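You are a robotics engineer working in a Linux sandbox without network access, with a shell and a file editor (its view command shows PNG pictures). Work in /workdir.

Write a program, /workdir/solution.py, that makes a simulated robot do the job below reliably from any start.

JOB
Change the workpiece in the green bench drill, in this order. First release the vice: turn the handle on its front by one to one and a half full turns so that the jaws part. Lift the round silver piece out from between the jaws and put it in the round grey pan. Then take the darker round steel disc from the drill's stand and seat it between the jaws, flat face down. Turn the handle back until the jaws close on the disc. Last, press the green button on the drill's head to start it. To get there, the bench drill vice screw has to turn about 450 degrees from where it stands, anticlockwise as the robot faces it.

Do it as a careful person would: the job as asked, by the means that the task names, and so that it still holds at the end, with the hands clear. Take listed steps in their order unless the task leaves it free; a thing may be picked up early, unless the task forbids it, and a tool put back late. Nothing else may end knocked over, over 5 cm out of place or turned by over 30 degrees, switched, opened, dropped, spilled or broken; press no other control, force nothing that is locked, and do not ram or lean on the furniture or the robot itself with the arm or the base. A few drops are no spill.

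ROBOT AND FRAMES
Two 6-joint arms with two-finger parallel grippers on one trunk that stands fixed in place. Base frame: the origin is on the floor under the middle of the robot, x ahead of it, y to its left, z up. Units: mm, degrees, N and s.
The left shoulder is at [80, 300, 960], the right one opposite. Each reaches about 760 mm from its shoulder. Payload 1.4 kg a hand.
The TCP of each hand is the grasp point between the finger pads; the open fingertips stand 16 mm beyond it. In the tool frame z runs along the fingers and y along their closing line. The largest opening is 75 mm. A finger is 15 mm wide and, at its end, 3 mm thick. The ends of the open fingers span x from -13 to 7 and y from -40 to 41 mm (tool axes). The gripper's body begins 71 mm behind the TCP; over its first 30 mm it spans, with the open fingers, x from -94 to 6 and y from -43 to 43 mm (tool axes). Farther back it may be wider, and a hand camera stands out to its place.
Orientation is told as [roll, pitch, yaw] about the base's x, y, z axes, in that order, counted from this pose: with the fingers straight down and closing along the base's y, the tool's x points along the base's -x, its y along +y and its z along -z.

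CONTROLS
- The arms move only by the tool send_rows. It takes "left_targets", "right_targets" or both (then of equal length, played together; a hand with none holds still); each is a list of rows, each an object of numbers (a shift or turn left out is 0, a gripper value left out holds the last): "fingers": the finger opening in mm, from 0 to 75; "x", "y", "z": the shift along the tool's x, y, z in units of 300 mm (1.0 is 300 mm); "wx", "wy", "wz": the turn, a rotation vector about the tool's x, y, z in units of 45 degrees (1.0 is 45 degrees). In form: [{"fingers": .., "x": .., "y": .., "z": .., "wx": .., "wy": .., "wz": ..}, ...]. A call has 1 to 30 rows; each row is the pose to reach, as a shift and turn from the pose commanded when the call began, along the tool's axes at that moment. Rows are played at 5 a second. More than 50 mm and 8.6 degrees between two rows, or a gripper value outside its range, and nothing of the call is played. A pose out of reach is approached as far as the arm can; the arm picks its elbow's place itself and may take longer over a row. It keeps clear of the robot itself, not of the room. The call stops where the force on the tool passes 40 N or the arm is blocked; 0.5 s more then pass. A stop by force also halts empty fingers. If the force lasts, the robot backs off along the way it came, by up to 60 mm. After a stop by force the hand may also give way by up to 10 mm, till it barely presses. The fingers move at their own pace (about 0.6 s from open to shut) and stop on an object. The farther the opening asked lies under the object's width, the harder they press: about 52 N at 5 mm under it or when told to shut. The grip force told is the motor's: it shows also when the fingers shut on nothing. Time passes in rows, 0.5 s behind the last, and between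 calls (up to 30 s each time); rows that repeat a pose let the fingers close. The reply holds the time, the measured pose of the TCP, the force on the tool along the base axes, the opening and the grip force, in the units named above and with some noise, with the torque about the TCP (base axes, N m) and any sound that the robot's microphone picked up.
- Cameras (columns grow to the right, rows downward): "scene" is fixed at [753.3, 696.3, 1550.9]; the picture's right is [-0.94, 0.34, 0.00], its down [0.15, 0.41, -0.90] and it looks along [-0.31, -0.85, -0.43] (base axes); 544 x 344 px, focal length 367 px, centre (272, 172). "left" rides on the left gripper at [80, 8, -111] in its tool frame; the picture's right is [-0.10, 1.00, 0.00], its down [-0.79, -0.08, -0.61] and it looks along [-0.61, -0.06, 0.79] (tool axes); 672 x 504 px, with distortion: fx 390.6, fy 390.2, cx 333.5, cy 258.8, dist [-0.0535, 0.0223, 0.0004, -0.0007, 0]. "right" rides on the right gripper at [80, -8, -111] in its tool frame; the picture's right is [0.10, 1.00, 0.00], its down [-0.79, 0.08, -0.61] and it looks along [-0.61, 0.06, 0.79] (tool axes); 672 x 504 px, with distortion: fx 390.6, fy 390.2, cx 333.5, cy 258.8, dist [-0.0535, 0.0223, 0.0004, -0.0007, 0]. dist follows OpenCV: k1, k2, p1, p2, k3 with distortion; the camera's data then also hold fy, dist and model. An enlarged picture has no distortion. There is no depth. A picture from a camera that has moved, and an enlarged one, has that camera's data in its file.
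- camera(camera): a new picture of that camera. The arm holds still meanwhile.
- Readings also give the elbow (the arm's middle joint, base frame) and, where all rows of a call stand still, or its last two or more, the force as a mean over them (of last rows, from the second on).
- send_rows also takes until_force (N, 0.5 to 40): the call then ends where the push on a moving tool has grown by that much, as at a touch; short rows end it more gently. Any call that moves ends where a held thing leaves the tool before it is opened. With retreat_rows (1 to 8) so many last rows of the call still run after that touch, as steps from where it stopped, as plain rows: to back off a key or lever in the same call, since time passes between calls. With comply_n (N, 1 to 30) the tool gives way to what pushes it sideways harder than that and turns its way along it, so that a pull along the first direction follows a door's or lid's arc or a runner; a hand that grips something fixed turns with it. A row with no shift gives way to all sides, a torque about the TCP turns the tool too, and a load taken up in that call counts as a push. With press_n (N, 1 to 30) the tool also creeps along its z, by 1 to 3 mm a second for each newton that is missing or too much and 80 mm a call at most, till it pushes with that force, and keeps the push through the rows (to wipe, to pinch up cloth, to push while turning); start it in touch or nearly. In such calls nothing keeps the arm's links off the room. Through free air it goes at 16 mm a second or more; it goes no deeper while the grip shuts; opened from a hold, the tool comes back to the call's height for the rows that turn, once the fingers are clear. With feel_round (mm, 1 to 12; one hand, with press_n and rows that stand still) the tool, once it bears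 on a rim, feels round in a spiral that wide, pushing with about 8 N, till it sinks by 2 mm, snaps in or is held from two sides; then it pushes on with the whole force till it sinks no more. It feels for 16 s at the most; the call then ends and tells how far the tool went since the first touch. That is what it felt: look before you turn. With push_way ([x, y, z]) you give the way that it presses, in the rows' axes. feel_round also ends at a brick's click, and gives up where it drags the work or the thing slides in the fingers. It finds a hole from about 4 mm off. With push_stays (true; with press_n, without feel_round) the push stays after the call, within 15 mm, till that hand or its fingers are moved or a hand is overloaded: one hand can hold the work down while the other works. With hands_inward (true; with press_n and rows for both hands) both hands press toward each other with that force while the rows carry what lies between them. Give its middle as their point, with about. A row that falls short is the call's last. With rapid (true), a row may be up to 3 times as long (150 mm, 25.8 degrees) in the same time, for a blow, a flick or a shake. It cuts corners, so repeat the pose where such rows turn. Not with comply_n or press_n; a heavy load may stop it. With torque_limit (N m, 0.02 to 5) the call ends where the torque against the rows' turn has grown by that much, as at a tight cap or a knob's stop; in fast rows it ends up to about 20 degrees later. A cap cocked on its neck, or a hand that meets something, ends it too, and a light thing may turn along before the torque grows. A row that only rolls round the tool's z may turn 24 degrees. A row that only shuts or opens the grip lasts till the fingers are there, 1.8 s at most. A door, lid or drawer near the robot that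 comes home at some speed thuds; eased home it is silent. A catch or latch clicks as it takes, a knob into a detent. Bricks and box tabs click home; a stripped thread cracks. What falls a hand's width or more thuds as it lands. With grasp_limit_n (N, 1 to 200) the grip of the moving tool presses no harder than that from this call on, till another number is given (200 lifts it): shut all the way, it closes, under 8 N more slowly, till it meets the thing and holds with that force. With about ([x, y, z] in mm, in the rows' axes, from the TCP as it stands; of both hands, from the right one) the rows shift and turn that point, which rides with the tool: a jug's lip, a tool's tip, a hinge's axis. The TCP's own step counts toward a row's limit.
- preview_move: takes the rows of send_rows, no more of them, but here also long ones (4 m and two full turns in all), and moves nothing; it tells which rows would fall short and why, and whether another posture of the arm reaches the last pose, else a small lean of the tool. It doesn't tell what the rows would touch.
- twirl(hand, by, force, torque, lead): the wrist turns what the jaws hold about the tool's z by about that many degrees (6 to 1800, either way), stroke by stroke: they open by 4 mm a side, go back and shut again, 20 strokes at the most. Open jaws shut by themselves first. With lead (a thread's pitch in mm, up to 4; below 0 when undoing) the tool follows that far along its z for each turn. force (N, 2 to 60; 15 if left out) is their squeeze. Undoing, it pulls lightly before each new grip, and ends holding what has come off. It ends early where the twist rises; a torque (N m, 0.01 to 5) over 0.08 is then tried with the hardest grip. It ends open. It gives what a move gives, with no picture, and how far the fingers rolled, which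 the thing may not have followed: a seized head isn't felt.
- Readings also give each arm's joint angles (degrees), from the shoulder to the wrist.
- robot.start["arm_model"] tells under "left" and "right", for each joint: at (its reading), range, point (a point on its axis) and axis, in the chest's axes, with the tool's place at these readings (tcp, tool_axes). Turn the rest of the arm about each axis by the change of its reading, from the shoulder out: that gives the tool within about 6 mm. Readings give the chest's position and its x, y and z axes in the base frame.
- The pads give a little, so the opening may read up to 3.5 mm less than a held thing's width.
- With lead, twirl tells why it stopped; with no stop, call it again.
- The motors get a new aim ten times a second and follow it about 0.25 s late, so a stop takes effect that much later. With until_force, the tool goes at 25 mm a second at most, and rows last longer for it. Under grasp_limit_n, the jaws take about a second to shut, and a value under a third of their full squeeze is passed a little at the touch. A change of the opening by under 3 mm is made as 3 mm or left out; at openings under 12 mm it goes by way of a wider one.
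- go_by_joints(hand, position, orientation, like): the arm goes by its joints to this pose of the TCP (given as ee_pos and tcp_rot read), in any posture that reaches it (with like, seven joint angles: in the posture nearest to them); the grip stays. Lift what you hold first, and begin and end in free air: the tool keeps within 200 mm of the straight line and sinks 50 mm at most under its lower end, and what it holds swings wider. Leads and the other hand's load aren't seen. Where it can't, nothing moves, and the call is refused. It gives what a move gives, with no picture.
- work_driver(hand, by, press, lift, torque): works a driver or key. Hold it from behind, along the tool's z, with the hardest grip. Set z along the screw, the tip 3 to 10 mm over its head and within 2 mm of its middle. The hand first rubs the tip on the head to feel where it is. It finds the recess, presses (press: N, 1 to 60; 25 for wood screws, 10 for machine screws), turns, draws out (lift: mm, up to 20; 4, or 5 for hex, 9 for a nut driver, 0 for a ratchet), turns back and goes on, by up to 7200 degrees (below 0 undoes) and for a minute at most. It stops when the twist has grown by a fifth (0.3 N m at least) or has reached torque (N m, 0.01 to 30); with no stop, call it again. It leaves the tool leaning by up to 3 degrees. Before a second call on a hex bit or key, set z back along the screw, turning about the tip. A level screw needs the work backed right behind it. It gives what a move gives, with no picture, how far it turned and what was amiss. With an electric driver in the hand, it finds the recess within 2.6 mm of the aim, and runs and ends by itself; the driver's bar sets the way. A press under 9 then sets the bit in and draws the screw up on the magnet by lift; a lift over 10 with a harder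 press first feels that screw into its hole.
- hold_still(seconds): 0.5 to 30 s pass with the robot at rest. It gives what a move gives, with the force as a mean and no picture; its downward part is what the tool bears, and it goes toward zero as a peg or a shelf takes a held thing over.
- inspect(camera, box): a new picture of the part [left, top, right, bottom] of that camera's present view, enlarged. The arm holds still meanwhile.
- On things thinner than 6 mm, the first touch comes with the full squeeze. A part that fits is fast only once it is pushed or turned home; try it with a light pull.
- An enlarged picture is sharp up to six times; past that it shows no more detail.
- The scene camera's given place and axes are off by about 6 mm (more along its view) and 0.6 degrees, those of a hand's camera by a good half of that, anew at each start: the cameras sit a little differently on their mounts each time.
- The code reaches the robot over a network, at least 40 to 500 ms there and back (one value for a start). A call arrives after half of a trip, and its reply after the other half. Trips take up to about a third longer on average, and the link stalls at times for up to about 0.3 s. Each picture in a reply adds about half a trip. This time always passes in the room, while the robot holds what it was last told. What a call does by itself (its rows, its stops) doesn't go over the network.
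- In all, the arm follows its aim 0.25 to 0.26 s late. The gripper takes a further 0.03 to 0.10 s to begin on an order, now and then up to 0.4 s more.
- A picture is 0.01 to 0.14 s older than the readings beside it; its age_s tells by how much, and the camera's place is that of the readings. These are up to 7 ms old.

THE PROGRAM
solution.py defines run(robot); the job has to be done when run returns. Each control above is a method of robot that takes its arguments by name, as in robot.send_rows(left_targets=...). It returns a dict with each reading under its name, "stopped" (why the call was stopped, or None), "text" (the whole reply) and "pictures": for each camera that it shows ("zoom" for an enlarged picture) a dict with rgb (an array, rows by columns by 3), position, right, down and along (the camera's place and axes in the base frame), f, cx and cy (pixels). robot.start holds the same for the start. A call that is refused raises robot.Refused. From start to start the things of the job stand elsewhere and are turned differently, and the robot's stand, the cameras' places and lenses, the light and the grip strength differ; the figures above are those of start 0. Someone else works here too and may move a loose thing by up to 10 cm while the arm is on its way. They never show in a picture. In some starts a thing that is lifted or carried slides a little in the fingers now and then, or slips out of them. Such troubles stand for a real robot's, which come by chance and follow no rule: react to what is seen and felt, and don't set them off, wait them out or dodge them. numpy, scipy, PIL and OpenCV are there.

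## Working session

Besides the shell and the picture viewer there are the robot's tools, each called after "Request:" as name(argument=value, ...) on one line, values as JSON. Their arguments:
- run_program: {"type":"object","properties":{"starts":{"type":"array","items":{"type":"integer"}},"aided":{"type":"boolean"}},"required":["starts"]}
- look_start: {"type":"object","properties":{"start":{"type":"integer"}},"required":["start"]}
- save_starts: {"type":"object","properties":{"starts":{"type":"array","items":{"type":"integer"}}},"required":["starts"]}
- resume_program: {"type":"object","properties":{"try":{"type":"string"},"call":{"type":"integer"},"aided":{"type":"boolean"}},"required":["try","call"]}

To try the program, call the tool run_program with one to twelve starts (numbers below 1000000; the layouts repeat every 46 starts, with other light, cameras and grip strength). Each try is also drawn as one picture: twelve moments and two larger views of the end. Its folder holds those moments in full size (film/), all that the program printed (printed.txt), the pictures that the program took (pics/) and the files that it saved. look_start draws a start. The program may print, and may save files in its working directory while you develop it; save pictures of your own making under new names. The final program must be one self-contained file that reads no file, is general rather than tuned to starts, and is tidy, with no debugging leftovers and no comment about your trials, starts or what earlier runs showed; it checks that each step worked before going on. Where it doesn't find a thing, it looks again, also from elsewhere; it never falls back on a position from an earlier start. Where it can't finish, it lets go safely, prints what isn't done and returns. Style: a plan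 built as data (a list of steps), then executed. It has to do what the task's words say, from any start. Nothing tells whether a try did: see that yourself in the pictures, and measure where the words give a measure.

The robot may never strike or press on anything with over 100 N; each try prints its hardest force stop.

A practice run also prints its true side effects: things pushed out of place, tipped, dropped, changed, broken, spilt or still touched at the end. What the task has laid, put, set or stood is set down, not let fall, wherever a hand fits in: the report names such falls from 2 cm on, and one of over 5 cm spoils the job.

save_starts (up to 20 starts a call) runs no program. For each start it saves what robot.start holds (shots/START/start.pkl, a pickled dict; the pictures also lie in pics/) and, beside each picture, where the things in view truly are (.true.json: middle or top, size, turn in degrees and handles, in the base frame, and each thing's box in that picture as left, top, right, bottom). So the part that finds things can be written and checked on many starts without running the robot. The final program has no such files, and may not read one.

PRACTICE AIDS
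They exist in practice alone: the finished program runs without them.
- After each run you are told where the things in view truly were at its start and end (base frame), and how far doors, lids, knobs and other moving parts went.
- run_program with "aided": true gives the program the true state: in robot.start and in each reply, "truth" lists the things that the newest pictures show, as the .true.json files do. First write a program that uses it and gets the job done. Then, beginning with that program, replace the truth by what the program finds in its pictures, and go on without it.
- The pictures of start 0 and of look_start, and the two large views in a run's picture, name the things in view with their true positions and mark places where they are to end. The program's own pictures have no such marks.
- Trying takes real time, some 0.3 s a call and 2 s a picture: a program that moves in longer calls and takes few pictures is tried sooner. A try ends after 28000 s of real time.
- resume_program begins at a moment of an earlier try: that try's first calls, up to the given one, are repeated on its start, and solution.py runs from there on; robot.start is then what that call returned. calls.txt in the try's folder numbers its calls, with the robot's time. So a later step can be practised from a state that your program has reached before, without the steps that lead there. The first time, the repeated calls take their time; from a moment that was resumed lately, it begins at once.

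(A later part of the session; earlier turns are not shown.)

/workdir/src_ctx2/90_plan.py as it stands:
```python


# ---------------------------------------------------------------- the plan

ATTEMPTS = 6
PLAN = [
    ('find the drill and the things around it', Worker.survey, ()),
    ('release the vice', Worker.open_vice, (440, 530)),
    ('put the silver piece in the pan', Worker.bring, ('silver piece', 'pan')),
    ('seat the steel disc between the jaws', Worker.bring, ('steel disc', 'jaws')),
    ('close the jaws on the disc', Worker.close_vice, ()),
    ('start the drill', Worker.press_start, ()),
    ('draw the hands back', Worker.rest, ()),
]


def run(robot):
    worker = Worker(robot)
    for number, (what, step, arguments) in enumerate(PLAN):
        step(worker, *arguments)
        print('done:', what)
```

```bash
cd /workdir && cat src/80_skills.py
```

```text
# ---------------------------------------------------------------- the work

PEG = HUB + (-28, 0, CRANK_RADIUS)      # where the peg is thickest, with the crank upright
PEG_IN_HAND = np.array([-3.0, 0.0, 2.0])
FINGERTIP = np.array([(FINGER_EDGE, 0, FINGER_END), (-5.5, 0, FINGER_END)])
DIAMETER = 2 * PIECE_RADIUS
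PLAY = 18.0                             # by how much the fingers open wider than what they take
OPEN_FOR_PEG, OPEN_FOR_PIECE = 42.0, DIAMETER + PLAY
ALL_SIDES = [(0, azimuth) for azimuth in range(-165, 181, 15)]
RIMS = {SEAT: JAW_TOP, PAN_FLOOR: STAND_TOP + 40}
# Grips on a standing piece: the fingers' tilt and the grip's drawback; for steep ones also how high the tips are over its foot.
LEVEL_GRIPS = [(80, 0), (75, 2), (85, 4), (70, 5)]
STEEP_GRIPS = [(30, 0, 5), (15, 0, 5), (0, 0, 5), (42, 0, 5), (-20, 0, 5), (50, 1, 5), (56, 2, 5), (50, 2, 8), (56, 3, 11)]
SKIM = 5                                # how much higher a piece is carried than it has to be lifted
FAIR = 18                               # the merit of a transfer that is worth making
ROUGHLY, CLOSELY = (3.5, 3.5, 6.0), (1.5, 1.5, 2.5)


def peg_grip(angle, tilt, roll):
    """The tool's pose on the peg with the crank at an angle; roll is about the screw, counted like that angle."""
    axes = turn(-roll * X) @ tool_axes(0, tilt)
    return pose(axes, carry(crank_pose(angle), PEG) - axes @ PEG_IN_HAND)


def drawn_back(tool, distance):
    return tool @ shift(-distance * Z)


def tip_height(tool):
    return carry(tool, FINGERTIP)[:, 2].min()


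def with_tips_at(tool, height):
    return shift((height - tip_height(tool)) * Z) @ tool


def piece_grip(tilt, height, along):
    """The tool's pose in the frame of a standing piece, whose axis crosses the fingers so far along them."""
    axes = tool_axes(0, tilt)
    return with_tips_at(pose(axes, -axes @ (0.5, 0, along)), height)


def piece_grips(name, sites):
    """The grips [(drawback, pose)] that may serve at all of the sites. The less of the piece they hold, the worse."""
    top = PIECE_HEIGHT[name]
    steep = [(drawback + 2.5 * max(0, 15 + height - top), piece_grip(tilt, height, 8.5)) for tilt, drawback, height in STEEP_GRIPS]
    level = [(drawback, piece_grip(tilt, top - 11.5, 5.0)) for tilt, drawback in LEVEL_GRIPS]
    return steep * ('jaws' not in sites) + level * (sites <= {'jaws', 'deck'})


def load_spheres(name, grip, lowest=2):
    """Spheres along both rims of a gripped piece, in the tool's frame."""
    rims = lathe((0, 0, 0), Z, [(lowest, 18), (PIECE_HEIGHT[name], 18)], 12)
    return np.c_[carry(inverse(grip), rims), np.full(len(rims), 2)]


def squared(name, azimuth, width, lying):
    """A piece's pose at its place once fingers from an azimuth have closed on its rim or, if it lies, maybe on its faces."""
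    return stance(name, azimuth + 90 * (width != DIAMETER)) if lying else pose(turn(azimuth * Z))


def way_in(grip, place, azimuth, back, up):
    """Tool poses that lead to a grip on a piece at a place: waiting, over the rim around it, and there."""
    floor, there = place[2], pose(turn(azimuth * Z), place) @ grip
    over = shift((RIMS.get(floor, floor) - floor + 11) * Z) @ there
    waiting = drawn_back(there, back)
    waiting[2, 3] = max(waiting[2, 3], over[2, 3]) + up
    return waiting, over, with_tips_at(there, JAW_TOP + 5) if floor == SEAT else there


def way_past(piece, tool):
    """Tool poses for leaning a held piece on the stand and leaving it: waiting, there, out from under it, and clear."""
    there = shift((STAND_TOP - carry(tool, piece.points)[:, 2].min()) * Z) @ tool
    out = shift(tool[:3, 2] * (-50, -50, 0)) @ there
    return shift(75 * Z) @ there, there, out, shift(75 * Z) @ out


def best(options):
    return max(options, default=None, key=lambda option: option[0])


class Worker(Cell):
    """The steps of the job."""

    def __init__(self, robot):
        super().__init__(robot)
        self.way_out, self.grip, self.sideways, self.fallen = [], None, False, False

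    def back_out(self):
        way, self.way_out = self.way_out, []
        if way:
            self.active.glide(way, STEADY)

    def strokes(self, arm, by):
        """Options (merit, arm, tilt, roll, degrees) for turning the crank with one grip, by at most so much."""
        obstacles, hand = self.obstacles(arm, CRANK_PARTS | {'hub', 'neck'}, True), hand_spheres(OPEN_FOR_PEG, arm.camera)
        start, turns = self.bench.crank, np.linspace(0, by, int(abs(by) // 10) + 2)
        for tilt, roll in grid((85, 70, 55), np.arange(-100, 41, 20) * np.sign(by)):
            room = 30.0
            for number, degrees in enumerate(turns):
                grip = peg_grip(start + degrees, tilt, roll + degrees)
                postures = arm.postures([drawn_back(grip, 60), grip], spare=7)
                room = postures and min([room] + [obstacles.clearance(arm.spheres(joints, hand)) for joints in postures])
                if not postures or room < 8:
                    break
                if number:
                    yield abs(degrees) / 4 + room / 3 + tilt / 15, arm, tilt, roll, degrees

    def crank_in_hand(self, arm):
        """The crank's angle as the hand on its peg tells it."""
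        _, y, z = carry(arm.tool(), PEG_IN_HAND) - HUB
        return self.bench.crank + wrap(np.degrees(np.arctan2(y, z)) - self.bench.crank)

    def stroke(self, by):
        """Take the peg, turn the crank by as much of the angle as one grip allows, and let go. Tells if it stalled."""
        bench = self.bench
        arm, tilt, roll, degrees = self.choose((option for arm in self.arms for option in self.strokes(arm, np.clip(by, -200, 200))),
                                               'the handle is out of reach')
        self.reach(arm, drawn_back(peg_grip(bench.crank, tilt, roll), 60), OPEN_FOR_PEG)
        planned = bench.crank
        if not bench.measure_crank(self.look(arm), 20) or abs(bench.crank - planned) > 12:
            self.find_crank(90)
            raise Setback('the handle is not where it should be')
        start = bench.crank
        grip = peg_grip(start, tilt, roll)
        arm.settle(drawn_back(grip, 55), ROUGHLY)
        self.way_out = [drawn_back(grip, 60)]
        arm.glide([grip], STEADY)
        arm.settle(grip, (2.0, 2.5, 2.5))
        if not 10 < arm.fingers(0.0) < 22:
            raise Setback('the fingers missed the handle')
        offset, stalled, self.way_out = self.crank_in_hand(arm) - start, False, []
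        for part in np.array_split(np.linspace(0, degrees, int(abs(degrees) // 5) + 2)[1:], int(abs(degrees) // 30) + 1):
            arm.trace([peg_grip(start + step, tilt, roll + step) for step in part])
            bench.crank = self.crank_in_hand(arm) - offset
            stalled = abs(start + part[-1] - bench.crank) > 20
            if stalled:
                break
        self.leave_crank(arm)
        return stalled

    def leave_crank(self, arm):
        arm.relax()
        arm.fingers(OPEN_FOR_PEG)
        arm.glide([drawn_back(arm.tool(), 60)], STEADY)
        self.bench.measure_crank(self.look(arm), 40)

    def open_vice(self, least, most):
        """Turn the handle anticlockwise until it is between so many degrees from where it stood."""
        while self.bench.turned() < least:
            if self.stroke((least + most) / 2 - self.bench.turned()):
                raise Setback('the handle does not turn')

    def close_vice(self):
        """Turn the handle clockwise until the jaws stop it, which has to be at the width of the disc."""
        while self.bench.gap() > DIAMETER - 2.5:
            if self.stroke(-200):
                break
        if abs(self.bench.gap() - DIAMETER) > 2:
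            raise Setback('the jaws did not stop at the disc')

    def gauge(self, arm, name, opening):
        """A measure of the room that the arm has in a posture, aside from a piece. Fingertips need less of it."""
        obstacles, hand = self.obstacles(arm, {name}), hand_spheres(opening, arm.camera)

        def room(joints):
            spheres = arm.spheres(joints, hand)
            fine = spheres[:, 3] < 5
            return min(obstacles.clearance(spheres[~fine], 23) - 3, 3 * obstacles.clearance(spheres[fine], 6) + 3)
        return room

    def approaches(self, arm, name, grip, place, sides=ALL_SIDES, opening=OPEN_FOR_PIECE):
        """Options (merit, arm, place, (azimuth, back, up)) for reaching a piece at a place with a grip."""
        room, near, far = self.gauge(arm, name, opening), self.obstacles(arm, {name}), self.obstacles(arm, clutter=True)
        load, (spare, least) = load_spheres(name, grip, 6), (1.5, -2) if arm.held else (4, 0)
        hand = np.r_[hand_spheres(opening, arm.camera), load]
        for drawback, azimuth in sides:
            _, over, there = way_in(grip, place, azimuth, 0, 0)
            postures = arm.postures([there, over], spare)
            inner = min(map(room, postures)) if postures else least
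            for back, up in ((70, 4), (110, 4), (110, 35), (150, 20), (45, 45)) if inner > least else ():
                waiting = way_in(grip, place, azimuth, back, up)[0]
                outer = arm.postures(between(over, waiting, 25, 10), spare)
                if outer:
                    passage = min(min(room(joints), 3 * near.clearance(arm.spheres(joints, load)[:len(load)], 7)) for joints in outer)
                    aloft = far.clearance(arm.spheres(outer[-1], hand), 20)
                    seen = carry(arm.mount @ inverse(waiting), place + PIECE_HEIGHT[name] * Z)
                    framed = np.clip(30 + np.degrees(np.arctan2(seen[1], seen[2])), 0, 10)
                    if min(passage, aloft) > least:
                        leeway = min(map(arm.leeway, postures + outer))
                        merit = min(inner, passage, 2 * leeway) + aloft / 4 + min(leeway, 25) / 3 + framed - back / 60
                        yield merit - drawback, arm, place, (azimuth, back, up)

    def placings(self, arm, name, grip, spots):
        for drawback, spot in spots:
            for merit, *rest in self.approaches(arm, name, grip, spot):
                yield merit - drawback, *rest

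    def transfers(self, name, place, spots):
        """Options (merit, arm, grip, route) for taking a piece at a place so that it can be stood at one of the spots."""
        sites = {site_of(spot) for _, spot in spots} | {site_of(place)}
        for arm, (drawback, grip) in itertools.product(self.arms, piece_grips(name, sites)):
            take = best(self.approaches(arm, name, grip, place))
            put = take and best(self.placings(arm, name, grip, spots))
            if put:
                yield min(take[0], put[0]) + (take[0] + put[0]) / 10 - drawback, arm, grip, take[3]

    def stages(self, name, spots):
        """Spots on the vice's back from which a piece can be taken on to one of the given spots."""
        for drawback, stage in self.bench.spots('deck'):
            onward = best(self.transfers(name, stage, spots))
            if onward:
                yield drawback + max(0, 35 - onward[0]), stage

    def shoves(self, arm, name):
        """Ways (from, to, end) of pushing a standing piece along with the edge of the shut fingers."""
        place = self.bench.places[name]
        things = self.obstacles(arm, {name, 'stand', 'base'} if place[2] == BASE_TOP else {name, 'stand'})
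        for azimuth, tilt, roll, length in grid(np.arange(-165, 181, 15), (30, 40, 50, 56, 62, 70), (90, -90), (40, 70)):
            axes = tool_axes(azimuth, tilt, roll)
            way, end = axes[:, 0], place + length * axes[:, 0]
            beside = pose(axes, place + turn(azimuth * Z) @ (12, 0, 7) - (PIECE_RADIUS + 9) * way - axes @ FINGERTIP[0])
            inside = (abs(carry(inverse(STAND_POSE), end)[:2]) < STAND_HALF - 45).all()
            if inside and things.clearance(beads(place + 10 * way + 10 * Z, end + 10 * Z, PIECE_RADIUS, 4)) > 4:
                yield beside, shift((length + 9) * way) @ beside, end

    def pushes(self, arm, name):
        """Options (merit, arm, poses, end) for getting a piece to stand more in the open."""
        room, things = self.gauge(arm, name, 0.0), self.obstacles(arm, {name, 'stand', 'base'})
        for beside, pushed, end in self.shoves(arm, name):
            postures = arm.postures([beside], spare=4)
            if postures and room(postures[0]) > 0:
                poses = [drawn_back(beside, 120), beside, pushed, drawn_back(shift(8 * unit(beside[:3, 3] - pushed[:3, 3])) @ pushed, 120)]
                postures = arm.postures(poses[:1] + [step for pair in zip(poses, poses[1:]) for step in between(*pair, 25, 10)], 4)
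                merit = postures and min(min(room(joints), 2 * arm.leeway(joints)) for joints in postures)
                if postures and merit > 0:
                    yield merit + things.clearance(beads(end + 30 * Z, end + 150 * Z, 0, 5), 70) / 4, arm, poses, end

    def useful_pushes(self, name, spots):
        """The best pushes to different ends, rated also by how well the piece can be taken from there to one of the spots."""
        options = [option for arm in self.arms for option in self.pushes(arm, name)]
        for index in best_apart(np.array([option[3] for option in options]), [option[0] for option in options], 25, 5):
            merit, arm, poses, end = options[index]
            onward = best(self.transfers(name, end, spots))
            yield merit + (min(onward[0], 2 * FAIR) / 2 if onward else 0), arm, poses, end

    def push(self, name, arm, poses, end):
        """Push a piece that cannot be gripped well as it is, so that it stands at the end."""
        place = self.bench.places[name]
        self.reach(arm, poses[0], 0.0)
        self.recognise(self.look(arm), name)
        waiting, beside, pushed, clear = (shift(self.bench.places[name] - place) @ tool for tool in poses)
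        arm.settle(waiting, ROUGHLY)
        self.way_out = [waiting]
        arm.glide([drawn_back(beside, 30)], STEADY)
        arm.settle(drawn_back(beside, 30), (2.0, 2.0, 3.5))
        arm.glide([beside], STEADY)
        arm.settle(beside, (2.5, 2.5, 2.5))
        arm.glide([pushed], GENTLE)
        self.bench.places[name] = self.bench.places[name] + end - place
        self.way_out = [clear @ shift(120 * Z), clear]
        self.back_out()

    def pick(self, arm, name, grip, route, width=DIAMETER):
        """Take a piece where it has a width, and lift it clear."""
        bench = self.bench
        self.reach(arm, way_in(grip, bench.places[name], *route)[0], width + PLAY)
        self.recognise(self.look(arm), name)
        waiting, over, there = way_in(grip, bench.places[name], *route)
        arm.settle(waiting, ROUGHLY)
        self.way_out = [over, waiting]
        arm.glide([over], STEADY)
        self.look(arm)
        arm.settle(over, (2.0, 2.0, 6.0))
        arm.glide([there], STEADY)
        arm.settle(there, CLOSELY)
        if site_of(bench.places[name]) == 'jaws':
            arm.slide((JAW_TOP - 9 - tip_height(arm.tool())) * Z)
        self.sideways = bench.headings[name] is not None
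        if not -5 < arm.fingers(0.0) - width < 3 + 4 * self.sideways:
            raise Setback(f'the fingers missed the {name}')
        piece = inverse(arm.tool()) @ shift(bench.places.pop(name)) @ squared(name, route[0], width, self.sideways)
        self.grip = inverse(shift(-carry(piece, PIECES[name].centre) * Y) @ piece)
        arm.held, arm.weight = PIECES[name].moved(inverse(self.grip)), PIECE_WEIGHT[name]
        arm.glide([shift(SKIM * Z) @ over], GENTLE)
        arm.settle(shift(SKIM * Z) @ over, (4.0, 4.0, 5.0))
        self.way_out = [waiting]

    def examine(self, arm):
        """Look, and see how far the piece has slid in the fingers."""
        sight, name = self.look(arm), arm.held.name
        centre, sliding = shift(arm.held.centre), np.r_[3.5 * arm.tool()[2, :3], 0, 0, 0]
        spread = np.diag(np.square([0.9, 0.7, 0.9, 0.7, 2.0, 0.7])) + np.outer(sliding, sliding)
        fit = lock_on(sight.view, [arm.held.moved(arm.mount)], sight.blockers, lambda solid: solid.name == name,
                      spread, self.random, arm.mount @ centre)
        if fit.support > 0.25:
            self.grip = self.grip @ centre @ inverse(nudge(fit.values)) @ inverse(centre)
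            arm.held = PIECES[name].moved(inverse(self.grip))
        return sight

    def passable(self, arm, corners):
        """Tells if the tool, with what it holds, can go straight from each of the poses to the next."""
        room, things = self.gauge(arm, None, arm.opening), self.obstacles(arm)
        postures = arm.postures([step for pair in zip(corners, corners[1:]) for step in between(*pair, 12, 5)], spare=2)
        if not postures or min(map(arm.leeway, postures)) < 2:
            return False
        if arm.held:
            load = load_spheres(arm.held.name, self.grip)
            if min(things.clearance(arm.spheres(joints, load)[:len(load)]) for joints in postures) < 7:
                return False
        return min(map(room, postures)) >= min(9, room(postures[0]) - 1, max(1, room(postures[-1]) - 1))

    def convey(self, arm, ends):
        """Carry the piece upright and no higher than need be to the first of the ends that can be reached so,
        or else by any free way to the last. Tells to which."""
        for backing in (False, True):
            if backing:
                self.back_out()
            start = arm.chain(arm.goal)[0]
            for end in ends:
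                top = max(start[2, 3], end[2, 3] + SKIM)
                corners = [shift((top - corner[2, 3]) * Z) @ corner for corner in (start, end)] + [end]
                if self.passable(arm, [start] + corners):
                    self.way_out = []
                    for corner in corners:
                        if len(between(arm.chain(arm.goal)[0], corner, 1, 1)) > 1:
                            arm.glide([corner], LADEN)
                    return end
        self.reach(arm, ends[-1])
        return ends[-1]

    def put(self, arm, spots):
        """Stand the piece in the hand at one of the spots, and let go."""
        bench, name = self.bench, arm.held.name
        azimuth = angle_about(Z, X, (arm.tool() @ inverse(self.grip))[:3, 0])
        _, spot, route = self.choose(((merit - abs(wrap(route[0] - azimuth)) / 12, arm, spot, route)
                                      for merit, _, spot, route in self.placings(arm, name, self.grip, spots)),
                                     f'the {name} cannot be put down')
        (waiting, over, _), site = way_in(self.grip, spot, *route), site_of(spot)
        if self.convey(arm, [waiting] if site == 'pan' else [over, waiting]) is waiting:
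            sight = self.examine(arm)
            if site == 'pan':
                pan = bench.places['pan']
                self.recognise(sight, 'pan')
                spot = spot + bench.places['pan'] - pan
            waiting, over, _ = way_in(self.grip, spot, *route)
            arm.settle(waiting, ROUGHLY)
            self.way_out = [waiting]
            arm.glide([over], STEADY)
        self.way_out = [over, waiting]
        self.examine(arm)
        there = pose(turn(route[0] * Z), spot) @ self.grip
        ready = shift(((JAW_TOP - SEAT) * (site == 'jaws') + 7) * Z) @ there
        arm.glide([ready], GENTLE)
        arm.settle(ready, (2.5, 2.5, 3.5))
        if site == 'jaws':
            self.look(arm)
            arm.settle(ready, (1.0, 2.5, 3.5))
        lowest = JAW_TOP if site == 'jaws' else tip_height(there)
        arm.slide((lowest - 3 - tip_height(arm.tool())) * Z)
        arm.weight = 0.0
        arm.slide(-5 * Z)
        if tip_height(arm.tool()) > lowest + (5 if site == 'jaws' else 12):
            arm.weight = PIECE_WEIGHT[name]
            raise Setback(f'the {name} does not go down')
        arm.fingers(arm.opening + 3.3 if site == 'jaws' else OPEN_FOR_PIECE)
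        arm.held, self.fallen = None, False
        bench.note(name, spot)
        self.back_out()

    def leanings(self, arm, name, grip):
        """Options (merit, arm, poses, spot) for leaning a piece on the open stand so that it settles on its face."""
        room, things = self.gauge(arm, name, OPEN_FOR_PIECE), self.obstacles(arm, {name, 'stand'})
        spots = carry(STAND_POSE, grid(np.arange(-335, -100, 45), np.arange(-170, 171, 48), [STAND_TOP]))
        spots = [(things.clearance(beads(spot + 20 * Z, spot + 150 * Z, 0, 5), 80), spot) for spot in spots]
        piece = PIECES[name].moved(inverse(grip))
        for azimuth, tilt, roll in grid(np.arange(-165, 181, 15), (45, 52, 30, 10), (90, -90, 0, 45, -45, 135, -135)):
            axes = tool_axes(azimuth, tilt, roll)
            upright = abs(axes[2] @ grip[2, :3])
            for space, spot in spots if upright > 0.7 else ():
                poses = way_past(piece, pose(axes, spot - axes @ piece.centre))
                postures = space > 45 and arm.postures(poses, spare=5)
                merit = postures and min(min(room(joints), 2 * arm.leeway(joints)) for joints in postures)
                if postures and merit > 0:
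                    yield merit + space / 4 + 20 * upright, arm, poses, spot

    def rescues(self, name):
        """Options (merit, arm, grip, route, width) for taking a piece that lies, by its faces or by its rim."""
        place, heading = self.bench.places[name], self.bench.headings[name]
        ways = (PIECE_HEIGHT[name], 90), (DIAMETER, 0)
        for arm, (width, quarter), tilt in itertools.product(self.arms, ways, (0, 15, 30, 42, 52, 62, 75)):
            grip = piece_grip(tilt, 14, 9.0)
            sides = [(abs(skew) / 3, heading + quarter + half + skew) for half, skew in grid((0, 180), (0, -10, 10, -20, 20))]
            take = best(self.approaches(arm, name, grip, place, sides, width + PLAY))
            if take and any(self.leanings(arm, name, inverse(squared(name, 0, width, True)) @ grip)):
                yield take[0], arm, grip, take[3], width

    def lean(self, arm):
        """Lean the piece in the hand on the stand, and draw the fingers out so that it settles on its face."""
        name = arm.held.name
        _, (waiting, there, out, clear), spot = self.choose(self.leanings(arm, name, self.grip), f'the {name} cannot be put down')
        self.convey(arm, [waiting])
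        self.look(arm)
        self.way_out = [waiting]
        arm.glide([shift(10 * Z) @ there], STEADY)
        arm.settle(shift(10 * Z) @ there, ROUGHLY)
        arm.weight = 0.0
        arm.slide(-11 * Z)
        arm.fingers(arm.opening + 14)
        arm.held = None
        self.bench.note(name, spot)
        arm.glide([out], GENTLE)
        self.way_out = [clear]
        self.back_out()

    def advance(self, name, site):
        """Make one move that brings a piece nearer to a site. Tells if there was one."""
        bench = self.bench
        place, lying, spots = bench.places[name], bench.headings[name] is not None, bench.spots(site)
        options = list(self.rescues(name) if lying else self.transfers(name, place, spots))
        if not options and not lying:
            spots = list(self.stages(name, spots))
            options = list(self.transfers(name, place, spots))
        awkward = site_of(place) == 'stand' and not any(lying or option[0] > FAIR for option in options)
        pushes = list(self.useful_pushes(name, spots)) if awkward else []
        if pushes:
            self.push(name, *self.choose(pushes))
        elif options:
            arm, *grasp = self.choose(options)
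            self.pick(arm, name, *grasp)
            if lying:
                self.lean(arm)
            else:
                self.put(arm, spots)
        return bool(pushes or options)

    def bring(self, name, site):
        """Bring a piece to a site. The jaws are reached with a level hand and the stand with a steep one,
        so on the way the piece is stood on the vice's back and taken anew.
        One that has fallen into the pan is, if the fingers fit in, lifted and set down properly."""
        bench = self.bench
        for arm in self.arms:
            if arm.held:
                self.put_somewhere(arm, site)
        for _ in range(8):
            if name not in bench.places or site == 'pan' and site_of(bench.places[name]) == 'deck':
                self.locate('pan')
            self.locate(name)
            arrived = site_of(bench.places[name]) == site
            if arrived and bench.headings[name] is None and (site == 'jaws' or not self.fallen):
                return
            if arrived and self.setbacks > 4 or not self.advance(name, site):
                if arrived:
                    return
                raise Setback(f'the {name} is out of reach')
        raise Setback(f'the {name} does not stay where it is put')

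    def put_somewhere(self, arm, site):
        """Put the piece in the hand down at a site or, where its grip does not allow that, on the vice's back."""
        if self.sideways:
            return self.lean(arm)
        if site == 'pan':
            self.locate('pan')
        spots = self.bench.spots(site)
        self.put(arm, spots if any(self.placings(arm, arm.held.name, self.grip, spots)) else self.bench.spots('deck'))

    def presses(self, arm):
        """Options (merit, arm, tool) with the shut fingertips on the start button."""
        obstacles, hand = self.obstacles(arm), hand_spheres(0.0, arm.camera)
        for azimuth, tilt, roll in grid((0, -15, 15, -30, 30), (90, 100, 110, 120), (0, -45, 45)):
            axes = tool_axes(azimuth, tilt, roll)
            tool = pose(axes, BUTTON - axes @ FINGERTIP.mean(0))
            postures = arm.postures([shift(along * X) @ tool for along in (-75, -15, 15)], spare=2)
            room = postures and obstacles.clearance(arm.spheres(postures[1], hand))
            if postures and room > 8:
                lamp = carry(inverse(shift(-75 * X) @ tool), lathe(LAMP, X, [(0, 12)], 8))
                hidden = np.mean(cast(hand_solids(0.0), arm.camera, unit(lamp - arm.camera))[0] >= 0)
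                yield min(room, 12) + min(arm.leeway(postures[2]), 30) / 2 + 60 * axes[0, 2] - abs(roll) / 20 - 60 * hidden, arm, tool

    def running(self, sight):
        """Tells if the pilot lamp on the drill's head shines."""
        pixels = sight.view.project(carry(sight.to_camera, lathe(LAMP, X, [(0, 1.0), (0, 2.5), (0, 4.0)], 8)))
        return np.mean(sample(sight.view.rgb, pixels[None]).min(2) > 170) > 0.3

    def press_start(self):
        """Press the green button until it clicks, and see that the lamp is on."""
        arm, tool = self.choose((option for arm in self.arms for option in self.presses(arm)), 'the start button is out of reach')
        waiting = shift(-75 * X) @ tool
        self.reach(arm, waiting, 0.0)
        if self.running(self.look(arm)):
            return
        arm.settle(waiting, ROUGHLY)
        self.way_out = [waiting]
        arm.glide([shift(-14 * X) @ tool], STEADY)
        self.look(arm)
        arm.settle(shift(-8 * X) @ tool, (3.0, 2.0, 2.5))
        arm.glide([shift(2 * X) @ tool], GENTLE)
        for force in range(2, 32, 2):
            astray = np.abs(arm.tool()[:3, 3] - tool[:3, 3]).max() > 11
            if astray or 'click' in str(arm.reply.get('heard')):
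                break
            arm.follow([arm.goal], push=force * X)
        self.back_out()
        if not self.running(self.look(arm)):
            raise Setback('the drill has not started')

    def recover(self):
        """After a setback: let go of anything but a piece that is safely held, and get back into the open."""
        arm = self.active
        if arm is None:
            return
        arm.send([{}])
        if arm.held and arm.opening < (15 if self.sideways else 30):
            arm.held, arm.weight, self.fallen = None, 0.0, True
            away = shift(6 * Z) @ drawn_back(arm.tool(), 60)
            self.way_out = self.way_out or [away] * self.passable(arm, [arm.tool(), away])
        if not arm.held and np.linalg.norm(carry(arm.tool(), PEG_IN_HAND) - HUB) < 65:
            self.way_out = []
            self.leave_crank(arm)
        elif not arm.held and self.way_out and arm.opening < OPEN_FOR_PIECE - 3 and arm.tool()[2, 3] < BUTTON[2] - 100:
            arm.fingers(OPEN_FOR_PIECE)
        self.back_out()

    def give_up(self):
        """Put down what the hand holds, and draw the arms back."""
        for arm in self.arms:
            if arm.held:
                self.put_somewhere(arm, 'deck')
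        self.rest()
```

```bash
cd /workdir && cat src/60_bench.py src/70_worker.py src/90_plan.py
```

```text
# ---------------------------------------------------------------- what is known of the work

CRANK_PARTS = {solid.name for solid in CRANK}
STANDING, LYING = [None], list(range(0, 180, 20))
# Loose things may be anywhere on the stand, so the arms travel above this layer.
CLUTTER = Solid('clutter', 'plain', block((-400, 400), (-235, 235), (730, 812))).moved(STAND_POSE)


def site_of(place):
    return {SEAT: 'jaws', DECK: 'deck', PAN_FLOOR: 'pan'}.get(place[2], 'stand')


class Bench:
    """The vice's state and the loose things' places (under their middles) and, if they lie, headings, in the drill's frame."""

    def __init__(self):
        self.crank = self.crank_at_start = None
        self.places, self.headings = {}, dict.fromkeys(TOPS)

    def note(self, name, place, heading=None):
        self.places[name], self.headings[name] = place, heading

    def pose(self, name):
        return shift(self.places[name]) @ stance(name, self.headings[name])

    def turned(self):
        return 0.0 if self.crank_at_start is None else self.crank - self.crank_at_start

    def travel(self):
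        return self.turned() * SCREW_LEAD / 360

    def gap(self):
        return FIXED_FACE - SLIDING_FACE + self.travel()

    def solids(self, without=()):
        solids = DRILL + SURROUNDINGS + moved(SLIDING_JAW, shift(-self.travel() * X))
        if self.crank is not None:
            solids += moved(CRANK, crank_pose(self.crank))
        for name in self.places:
            solids += moved(PAN if name == 'pan' else [PIECES[name]], self.pose(name))
        return [solid for solid in solids if solid.name not in without]

    def spots(self, site):
        """Where a piece may be stood at a site: [(drawback, place)]."""
        if site == 'jaws':
            return [(0, np.array([FIXED_FACE - self.gap() / 2, 0, SEAT]))]
        if site == 'deck':
            return [(drawback, np.array([x - self.travel(), 0, DECK])) for drawback, x in ((0, -116), (3, -141), (3, -95))]
        middle = np.r_[self.places['pan'][:2], PAN_FLOOR]
        outward = unit((middle - HUB * (0.75, 0, 0)) * (1, 1, 0))
        return [(0, middle), (3, middle + 12 * outward)] + [(6, middle + 24 * turn(angle * Z) @ outward) for angle in (0, -45, 45)]

    def resting_places(self, name):
        """Every place where a thing could be standing."""
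        stand = carry(STAND_POSE, grid(np.arange(-396, 200, 4), np.arange(-232, 236, 4), [STAND_TOP]))
        radius = TOPS[name].points[:, 0].max()
        places = [stand[(stand[:, 0] < -100 - radius) | (abs(stand[:, 1]) > 112 + radius)]]
        if name != 'pan':
            plate = grid(np.arange(-96, 130, 4), np.arange(-108, 110, 4), [BASE_TOP])
            places += [plate[np.hypot(plate[:, 0] + 40, plate[:, 1]) > 95],
                       grid(np.arange(-168, -70, 3) - self.travel(), np.arange(-42, 43, 3), [DECK]),
                       grid(np.arange(FIXED_FACE - self.gap() + 20, FIXED_FACE - 18.5, 2), np.arange(-42, 43, 2), [SEAT])]
            if 'pan' in self.places:
                middle, floor = self.places['pan'], grid(np.arange(-45, 46, 3), np.arange(-45, 46, 3), [PAN_FLOOR - STAND_TOP])
                places[0] = places[0][np.linalg.norm(places[0] - middle, axis=1) > 80]
                places.append(middle + floor[np.hypot(floor[:, 0], floor[:, 1]) < 46])
            for other in set(PIECES) & set(self.places) - {name}:
                places = [part[np.linalg.norm(part - self.places[other], axis=1) > 36] for part in places]
        return np.concatenate(places)

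    def search(self, sight, name, near=None, within=np.inf, kinds=None):
        """Finds of a thing in a sight, best first. The kinds are the headings to try, for standing and for lying."""
        places, others = self.resting_places(name), self.solids(without={name})
        if near is not None:
            places = places[np.linalg.norm(places - near, axis=1) < within]
        kinds = kinds or [STANDING] + [LYING] * (name in PIECES)
        finds = [find for headings in kinds for find in sight.search(name, others, places, headings)
                 if find.heading is None or site_of(find.place) != 'jaws']
        return sorted(finds, key=lambda find: -find.merit)

    def check(self, sight, name, place, heading, within):
        """Seek a thing as it is thought to be: the find, and the share of it that the sight could show."""
        share = sight.face(figure(name, heading).moved(shift(place)), self.solids(without={name}))[1].mean()
        finds = self.search(sight, name, place, within, [[heading]]) if share > 0.25 else []
        return finds[0] if finds else Find(0.0, place, heading), share

    def measure_crank(self, sight, within):
        """Find the crank's angle within so many degrees of the one expected. Tells how well it was seen."""
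        others, expected = self.solids(without=CRANK_PARTS), self.crank or 0.0
        angles, rest, field = expected + np.arange(-within, within + 1, 5.0), sight.scene(others), sight.view.edge_field(2)
        scores = []
        for angle in angles:
            solids = moved(CRANK, sight.to_camera @ crank_pose(angle)) + rest
            outline = Outline(sight.view, solids, lambda solid: solid.name in CRANK_PARTS, 3)
            scores.append(outline.scores(sight.view, field, solids, [np.eye(4)])[0] if len(outline.owner) else 0.0)
        fits = [(angle, sight.fit(lambda values: moved(CRANK, shift(values[1:]) @ crank_pose(angle + values[0])), others, [5, 1, 1, 1]))
                for angle in angles[best_apart(angles[:, None], scores, 14, 3)]]
        angle, fit = max(fits, key=lambda entry: entry[1].support * entry[1].count ** 0.5)
        if fit.support > 0.25 and fit.count > 15:
            self.crank = angle + fit.values[0]
            return fit
        return None


# ---------------------------------------------------------------- getting about and finding things

GAZE = turn(-22 * Y) @ Z                # a line of sight past the fingertips, in the tool's frame
VICE = np.array([-110.0, 0.0, 915.0])
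SEARCH_TARGETS = [(-290, 0, STAND_TOP), (-220, 130, STAND_TOP), (-260, -150, STAND_TOP), (-60, 0, SEAT),
                  (-40, 190, STAND_TOP), (-40, -190, STAND_TOP), (-170, 0, STAND_TOP + 20)]
CHANCE, LIKELY = 0.15, 0.28             # merits that anything may reach, and that suggest the thing sought
PROOF = 0.42                            # merit beyond chance, over several sights, that proves it
JAWS_LIKENESS = 0.1                     # merit that the edges of the empty jaws add


class Cell:
    """Both arms at the bench: planning their ways, and looking for things."""

    def __init__(self, robot):
        self.robot, self.random = robot, np.random.default_rng(0)
        self.bench, self.arms, self.active, self.setbacks = Bench(), [], None, 0

    def choose(self, options, complaint=''):
        """The best of (merit, arm, ...) options. After setbacks, chance has a say, so that tries differ."""
        options = list(options)
        if not options:
            raise Setback(complaint)
        return max(options, key=lambda option: option[0] + 4 * (option[1] is self.active)
                   + 3 * min(self.setbacks, 3) * self.random.random())[1:]

    def obstacles(self, arm, without=(), clutter=False):
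        """What the arm has to keep clear of while the other one is at rest."""
        resting = [solid for other in self.arms if other is not arm
                   for solid in arm_solids(other.chain(other.kinematics.home), WIDE_OPEN, other.camera)]
        return Obstacles(self.bench.solids(without) + moved(TRUNK, arm.frame) + resting + [CLUTTER] * clutter)

    def travel(self, arm, goal, opening=None):
        """Bring the arm to a posture by a free way, after the other has gone to rest."""
        if self.active not in (None, arm):
            self.rest()
        self.active = arm
        if opening is not None and abs(arm.opening - opening) > 2:
            arm.fingers(opening)
        obstacles, hand = self.obstacles(arm, clutter=True), arm.hand()
        ends = [(end, obstacles.clearance(arm.spheres(end, hand), 60)) for end in (arm.joints, goal)]

        def free(joints):
            needed = min([margin] + [room - 1.5 + 1.5 * np.abs(joints - end).max() for end, room in ends])
            return obstacles.clearance(arm.spheres(joints, hand), margin) >= needed

        for margin in (25, 14) if arm.calibrated else (55, 40):
            way = find_way(arm.joints, goal, free, arm.kinematics.low + 6, arm.kinematics.high - 6, self.random)
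            if way:
                arm.rebase(0.3)
                return arm.sweep(way, FAST if arm.held is None else LADEN)
        raise Setback(f'the {arm.name} arm has no free way')

    def reach(self, arm, tool, opening=None):
        """Travel to a pose of the tool."""
        postures = arm.postures([tool], 0.0)
        if not postures:
            raise Setback(f'the {arm.name} arm does not reach so far')
        self.travel(arm, postures[0], opening)

    def rest(self):
        if self.active:
            self.travel(self.active, self.active.kinematics.home)
        self.active = None

    def look(self, arm):
        others = [solid for other in self.arms if other is not arm for solid in other.solids()]
        return arm.look(self.bench.solids(), others)

    def viewpoints(self, arm, target, distance, without, used):
        """Options (merit, arm, posture) from which the arm's camera sees the target, if possible from a new side."""
        obstacles, hand, solids = self.obstacles(arm, clutter=True), arm.hand(), self.bench.solids(without)
        marks = lathe(target, Z, [(0, 18), (-8, 18)], 6)
        for azimuth, tilt, farther in grid(np.arange(-120, 121, 20), np.arange(0, 61, 15), (0, 110)):
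            axes = tool_axes(azimuth, tilt)
            gaze = axes @ GAZE
            eye = target - (distance + farther) * gaze
            postures = arm.postures([pose(axes, eye - axes @ arm.camera)], spare=8)
            if postures and obstacles.clearance(arm.spheres(postures[0], hand), 60) > (25 if arm.calibrated else 55):
                share = np.mean(cast(solids, eye, unit(marks - eye))[1] > np.linalg.norm(marks - eye, axis=1) - 5)
                novelty = min([0.4] + [np.linalg.norm(unit(target - sight.eye()) - gaze) for sight in used])
                merit = 30 * share + 15 * unit(VICE - eye) @ gaze + 20 * min(0.7, -gaze[2]) + 30 * novelty - farther / 20
                yield merit - 20 * (-gaze[2] < GRAZING) * bool(without & set(TOPS)) - np.abs(postures[0] - arm.joints).mean() / 5, arm, postures[0]

    def view(self, target, without, arms=None, distance=290, used=()):
        """Take a camera to where it sees the target, if there is such a place, and look. A laden arm does all the looking."""
        arms = arms or [arm for arm in self.arms if arm.held] or self.arms
        options = [option for arm in arms for option in self.viewpoints(arm, target, distance, without, used)]
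        if not options:
            return None
        arm, posture = self.choose(options)
        self.travel(arm, posture)
        return self.look(arm)

    def calibrate(self, arm):
        """Have the arm learn where the drill is, unless it knows."""
        if not arm.calibrated:
            self.view(VICE, CRANK_PARTS, [arm], 340)
        if not arm.calibrated:
            raise Setback(f'the {arm.name} hand does not see the drill')

    def overview(self):
        """An enlarged view of the stand from the fixed camera."""
        region = self.scene.view.project(carry(self.scene.to_camera, block((-400, -50), (-220, 180), (STAND_TOP, JAW_TOP))))
        low, high = np.clip([region.min(0), region.max(0)], 0, self.scene.view.size)
        zoom = View(self.robot.inspect(camera='scene', box=[int(edge) for edge in (*low, *high)])['pictures']['zoom'])
        robot = [solid for arm in self.arms for solid in arm.solids()] + moved(TRUNK, self.arms[0].frame)
        return Sight(zoom, self.scene.to_camera, moved(robot, self.scene.to_camera))

    def sights(self, name, known, used):
        """Views in which to seek a thing: where it was, from the fixed camera, then in the pan and all over the stand."""
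        if known is not None:
            yield self.view(known + TOPS[name].centre, {name})
        self.rest()
        yield self.overview()
        pan = [self.bench.places['pan'] + 30 * Z] if 'pan' in self.bench.places else []
        for target in pan + SEARCH_TARGETS:
            yield self.view(np.array(target, float), {name}, distance=340, used=used)

    def evidence(self, sights, name, find):
        """How much the sights together speak for a find, and how the best of them has it."""
        checks = [self.bench.check(sight, name, find.place, find.heading, 8) for sight in sights]
        clearest = max((find for find, _ in checks), key=lambda find: find.merit)
        chance = CHANCE + JAWS_LIKENESS * (site_of(find.place) == 'jaws')
        return clearest._replace(merit=sum(find.merit - chance * share for find, share in checks))

    def locate(self, name):
        """Find a loose thing and note how it rests. Looks are added, from other sides, until the evidence is enough."""
        bench, sights = self.bench, []
        known = bench.places.pop(name, None)
        for sight in filter(None, self.sights(name, known, sights)):
            sights.append(sight)
            if known is not None:
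                find, _ = bench.check(sight, name, known, bench.headings[name], 14)
                if find.merit > LIKELY:
                    return bench.note(name, find.place, find.heading)
            suspects = [find for find in bench.search(sight, name)[:4] if find.merit > CHANCE]
            for closer in (True, True, True, False) if suspects else ():
                find = max((self.evidence(sights, name, find) for find in suspects), key=lambda find: find.merit)
                if find.merit > PROOF and len(sights) > 1:
                    return bench.note(name, find.place, find.heading)
                worth = closer and find.merit > LIKELY - CHANCE
                close_up = worth and self.view(find.place + TOPS[name].centre, {name}, distance=240, used=sights)
                if not close_up:
                    break
                sights.append(close_up)
                suspects += bench.search(close_up, name, find.place, 40)[:2]
        raise Setback(f'the {name} is nowhere to be seen')

    def recognise(self, sight, name):
        """Note where exactly a thing is. It is a setback if the sight shows its place without it."""
        bench = self.bench
        find, share = bench.check(sight, name, bench.places[name], bench.headings[name], 14)
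        if find.merit > CHANCE:
            bench.note(name, find.place, find.heading)
        elif share > 0.5 and find.merit < CHANCE / 2:
            raise Setback(f'the {name} is no longer where it was')

    def find_crank(self, within):
        sight = self.view(HUB, CRANK_PARTS, distance=260)
        if not sight or not self.bench.measure_crank(sight, within):
            raise Setback('the handle of the vice is not in view')

    def survey(self):
        """Find the drill, its handle and the loose things."""
        self.rest()
        picture = self.robot.camera(camera='scene') if self.setbacks else self.robot.start
        view, robot = View(picture['pictures']['scene']), list(TRUNK)
        for name in ('left', 'right'):
            kinematics = Kinematics(self.robot.start, name)
            robot += arm_solids(kinematics.chain(kinematics.home), WIDE_OPEN, (80, 0, -111))
        fit, drill = find_drill(view, robot)[0]
        if fit.support < 0.25:
            raise Setback('the drill is not in view')
        self.scene = Sight(view, nudge(fit.values) @ inverse(view.pose) @ drill, [])
        self.arms = self.arms or [Arm(self.robot, name, self.random) for name in ('left', 'right')]
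        for arm in self.arms:
            arm.start_from(drill)
        self.bench, sight = Bench(), self.overview()
        self.bench.note('silver piece', self.bench.spots('jaws')[0][1])
        for name in ('pan', 'steel disc'):
            finds = [find for find in self.bench.search(sight, name, kinds=[STANDING]) if site_of(find.place) == 'stand']
            if finds and finds[0].merit > LIKELY:
                self.bench.note(name, finds[0].place)
        for arm in self.arms:
            self.calibrate(arm)
        self.find_crank(180)
        self.bench.crank_at_start = self.bench.crank
        for name in ('pan', 'steel disc'):
            if name not in self.bench.places:
                self.locate(name)


# ---------------------------------------------------------------- the plan

ATTEMPTS = 7
PLAN = [
    ('find the drill and the things around it', Worker.survey, ()),
    ('release the vice', Worker.open_vice, (425, 475)),
    ('put the silver piece in the pan', Worker.bring, ('silver piece', 'pan')),
    ('seat the steel disc between the jaws', Worker.bring, ('steel disc', 'jaws')),
    ('close the jaws on the disc', Worker.close_vice, ()),
    ('start the drill', Worker.press_start, ()),
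    ('draw the hands back', Worker.rest, ()),
]


def attempt(worker, step, arguments):
    """Try a step until it has worked. Tells if it did."""
    worker.setbacks = 0
    for _ in range(ATTEMPTS):
        try:
            if worker.setbacks:
                worker.recover()
            step(worker, *arguments)
            return True
        except Setback as setback:
            print('setback:', setback)
            worker.setbacks += 1
    return False


def run(robot):
    worker = Worker(robot)
    for number, (what, step, arguments) in enumerate(PLAN):
        if not attempt(worker, step, arguments):
            worker.setbacks = 0
            attempt(worker, Worker.give_up, ())
            print('not done:', '; '.join(entry[0] for entry in PLAN[number:]))
            return
        print('done:', what)
```

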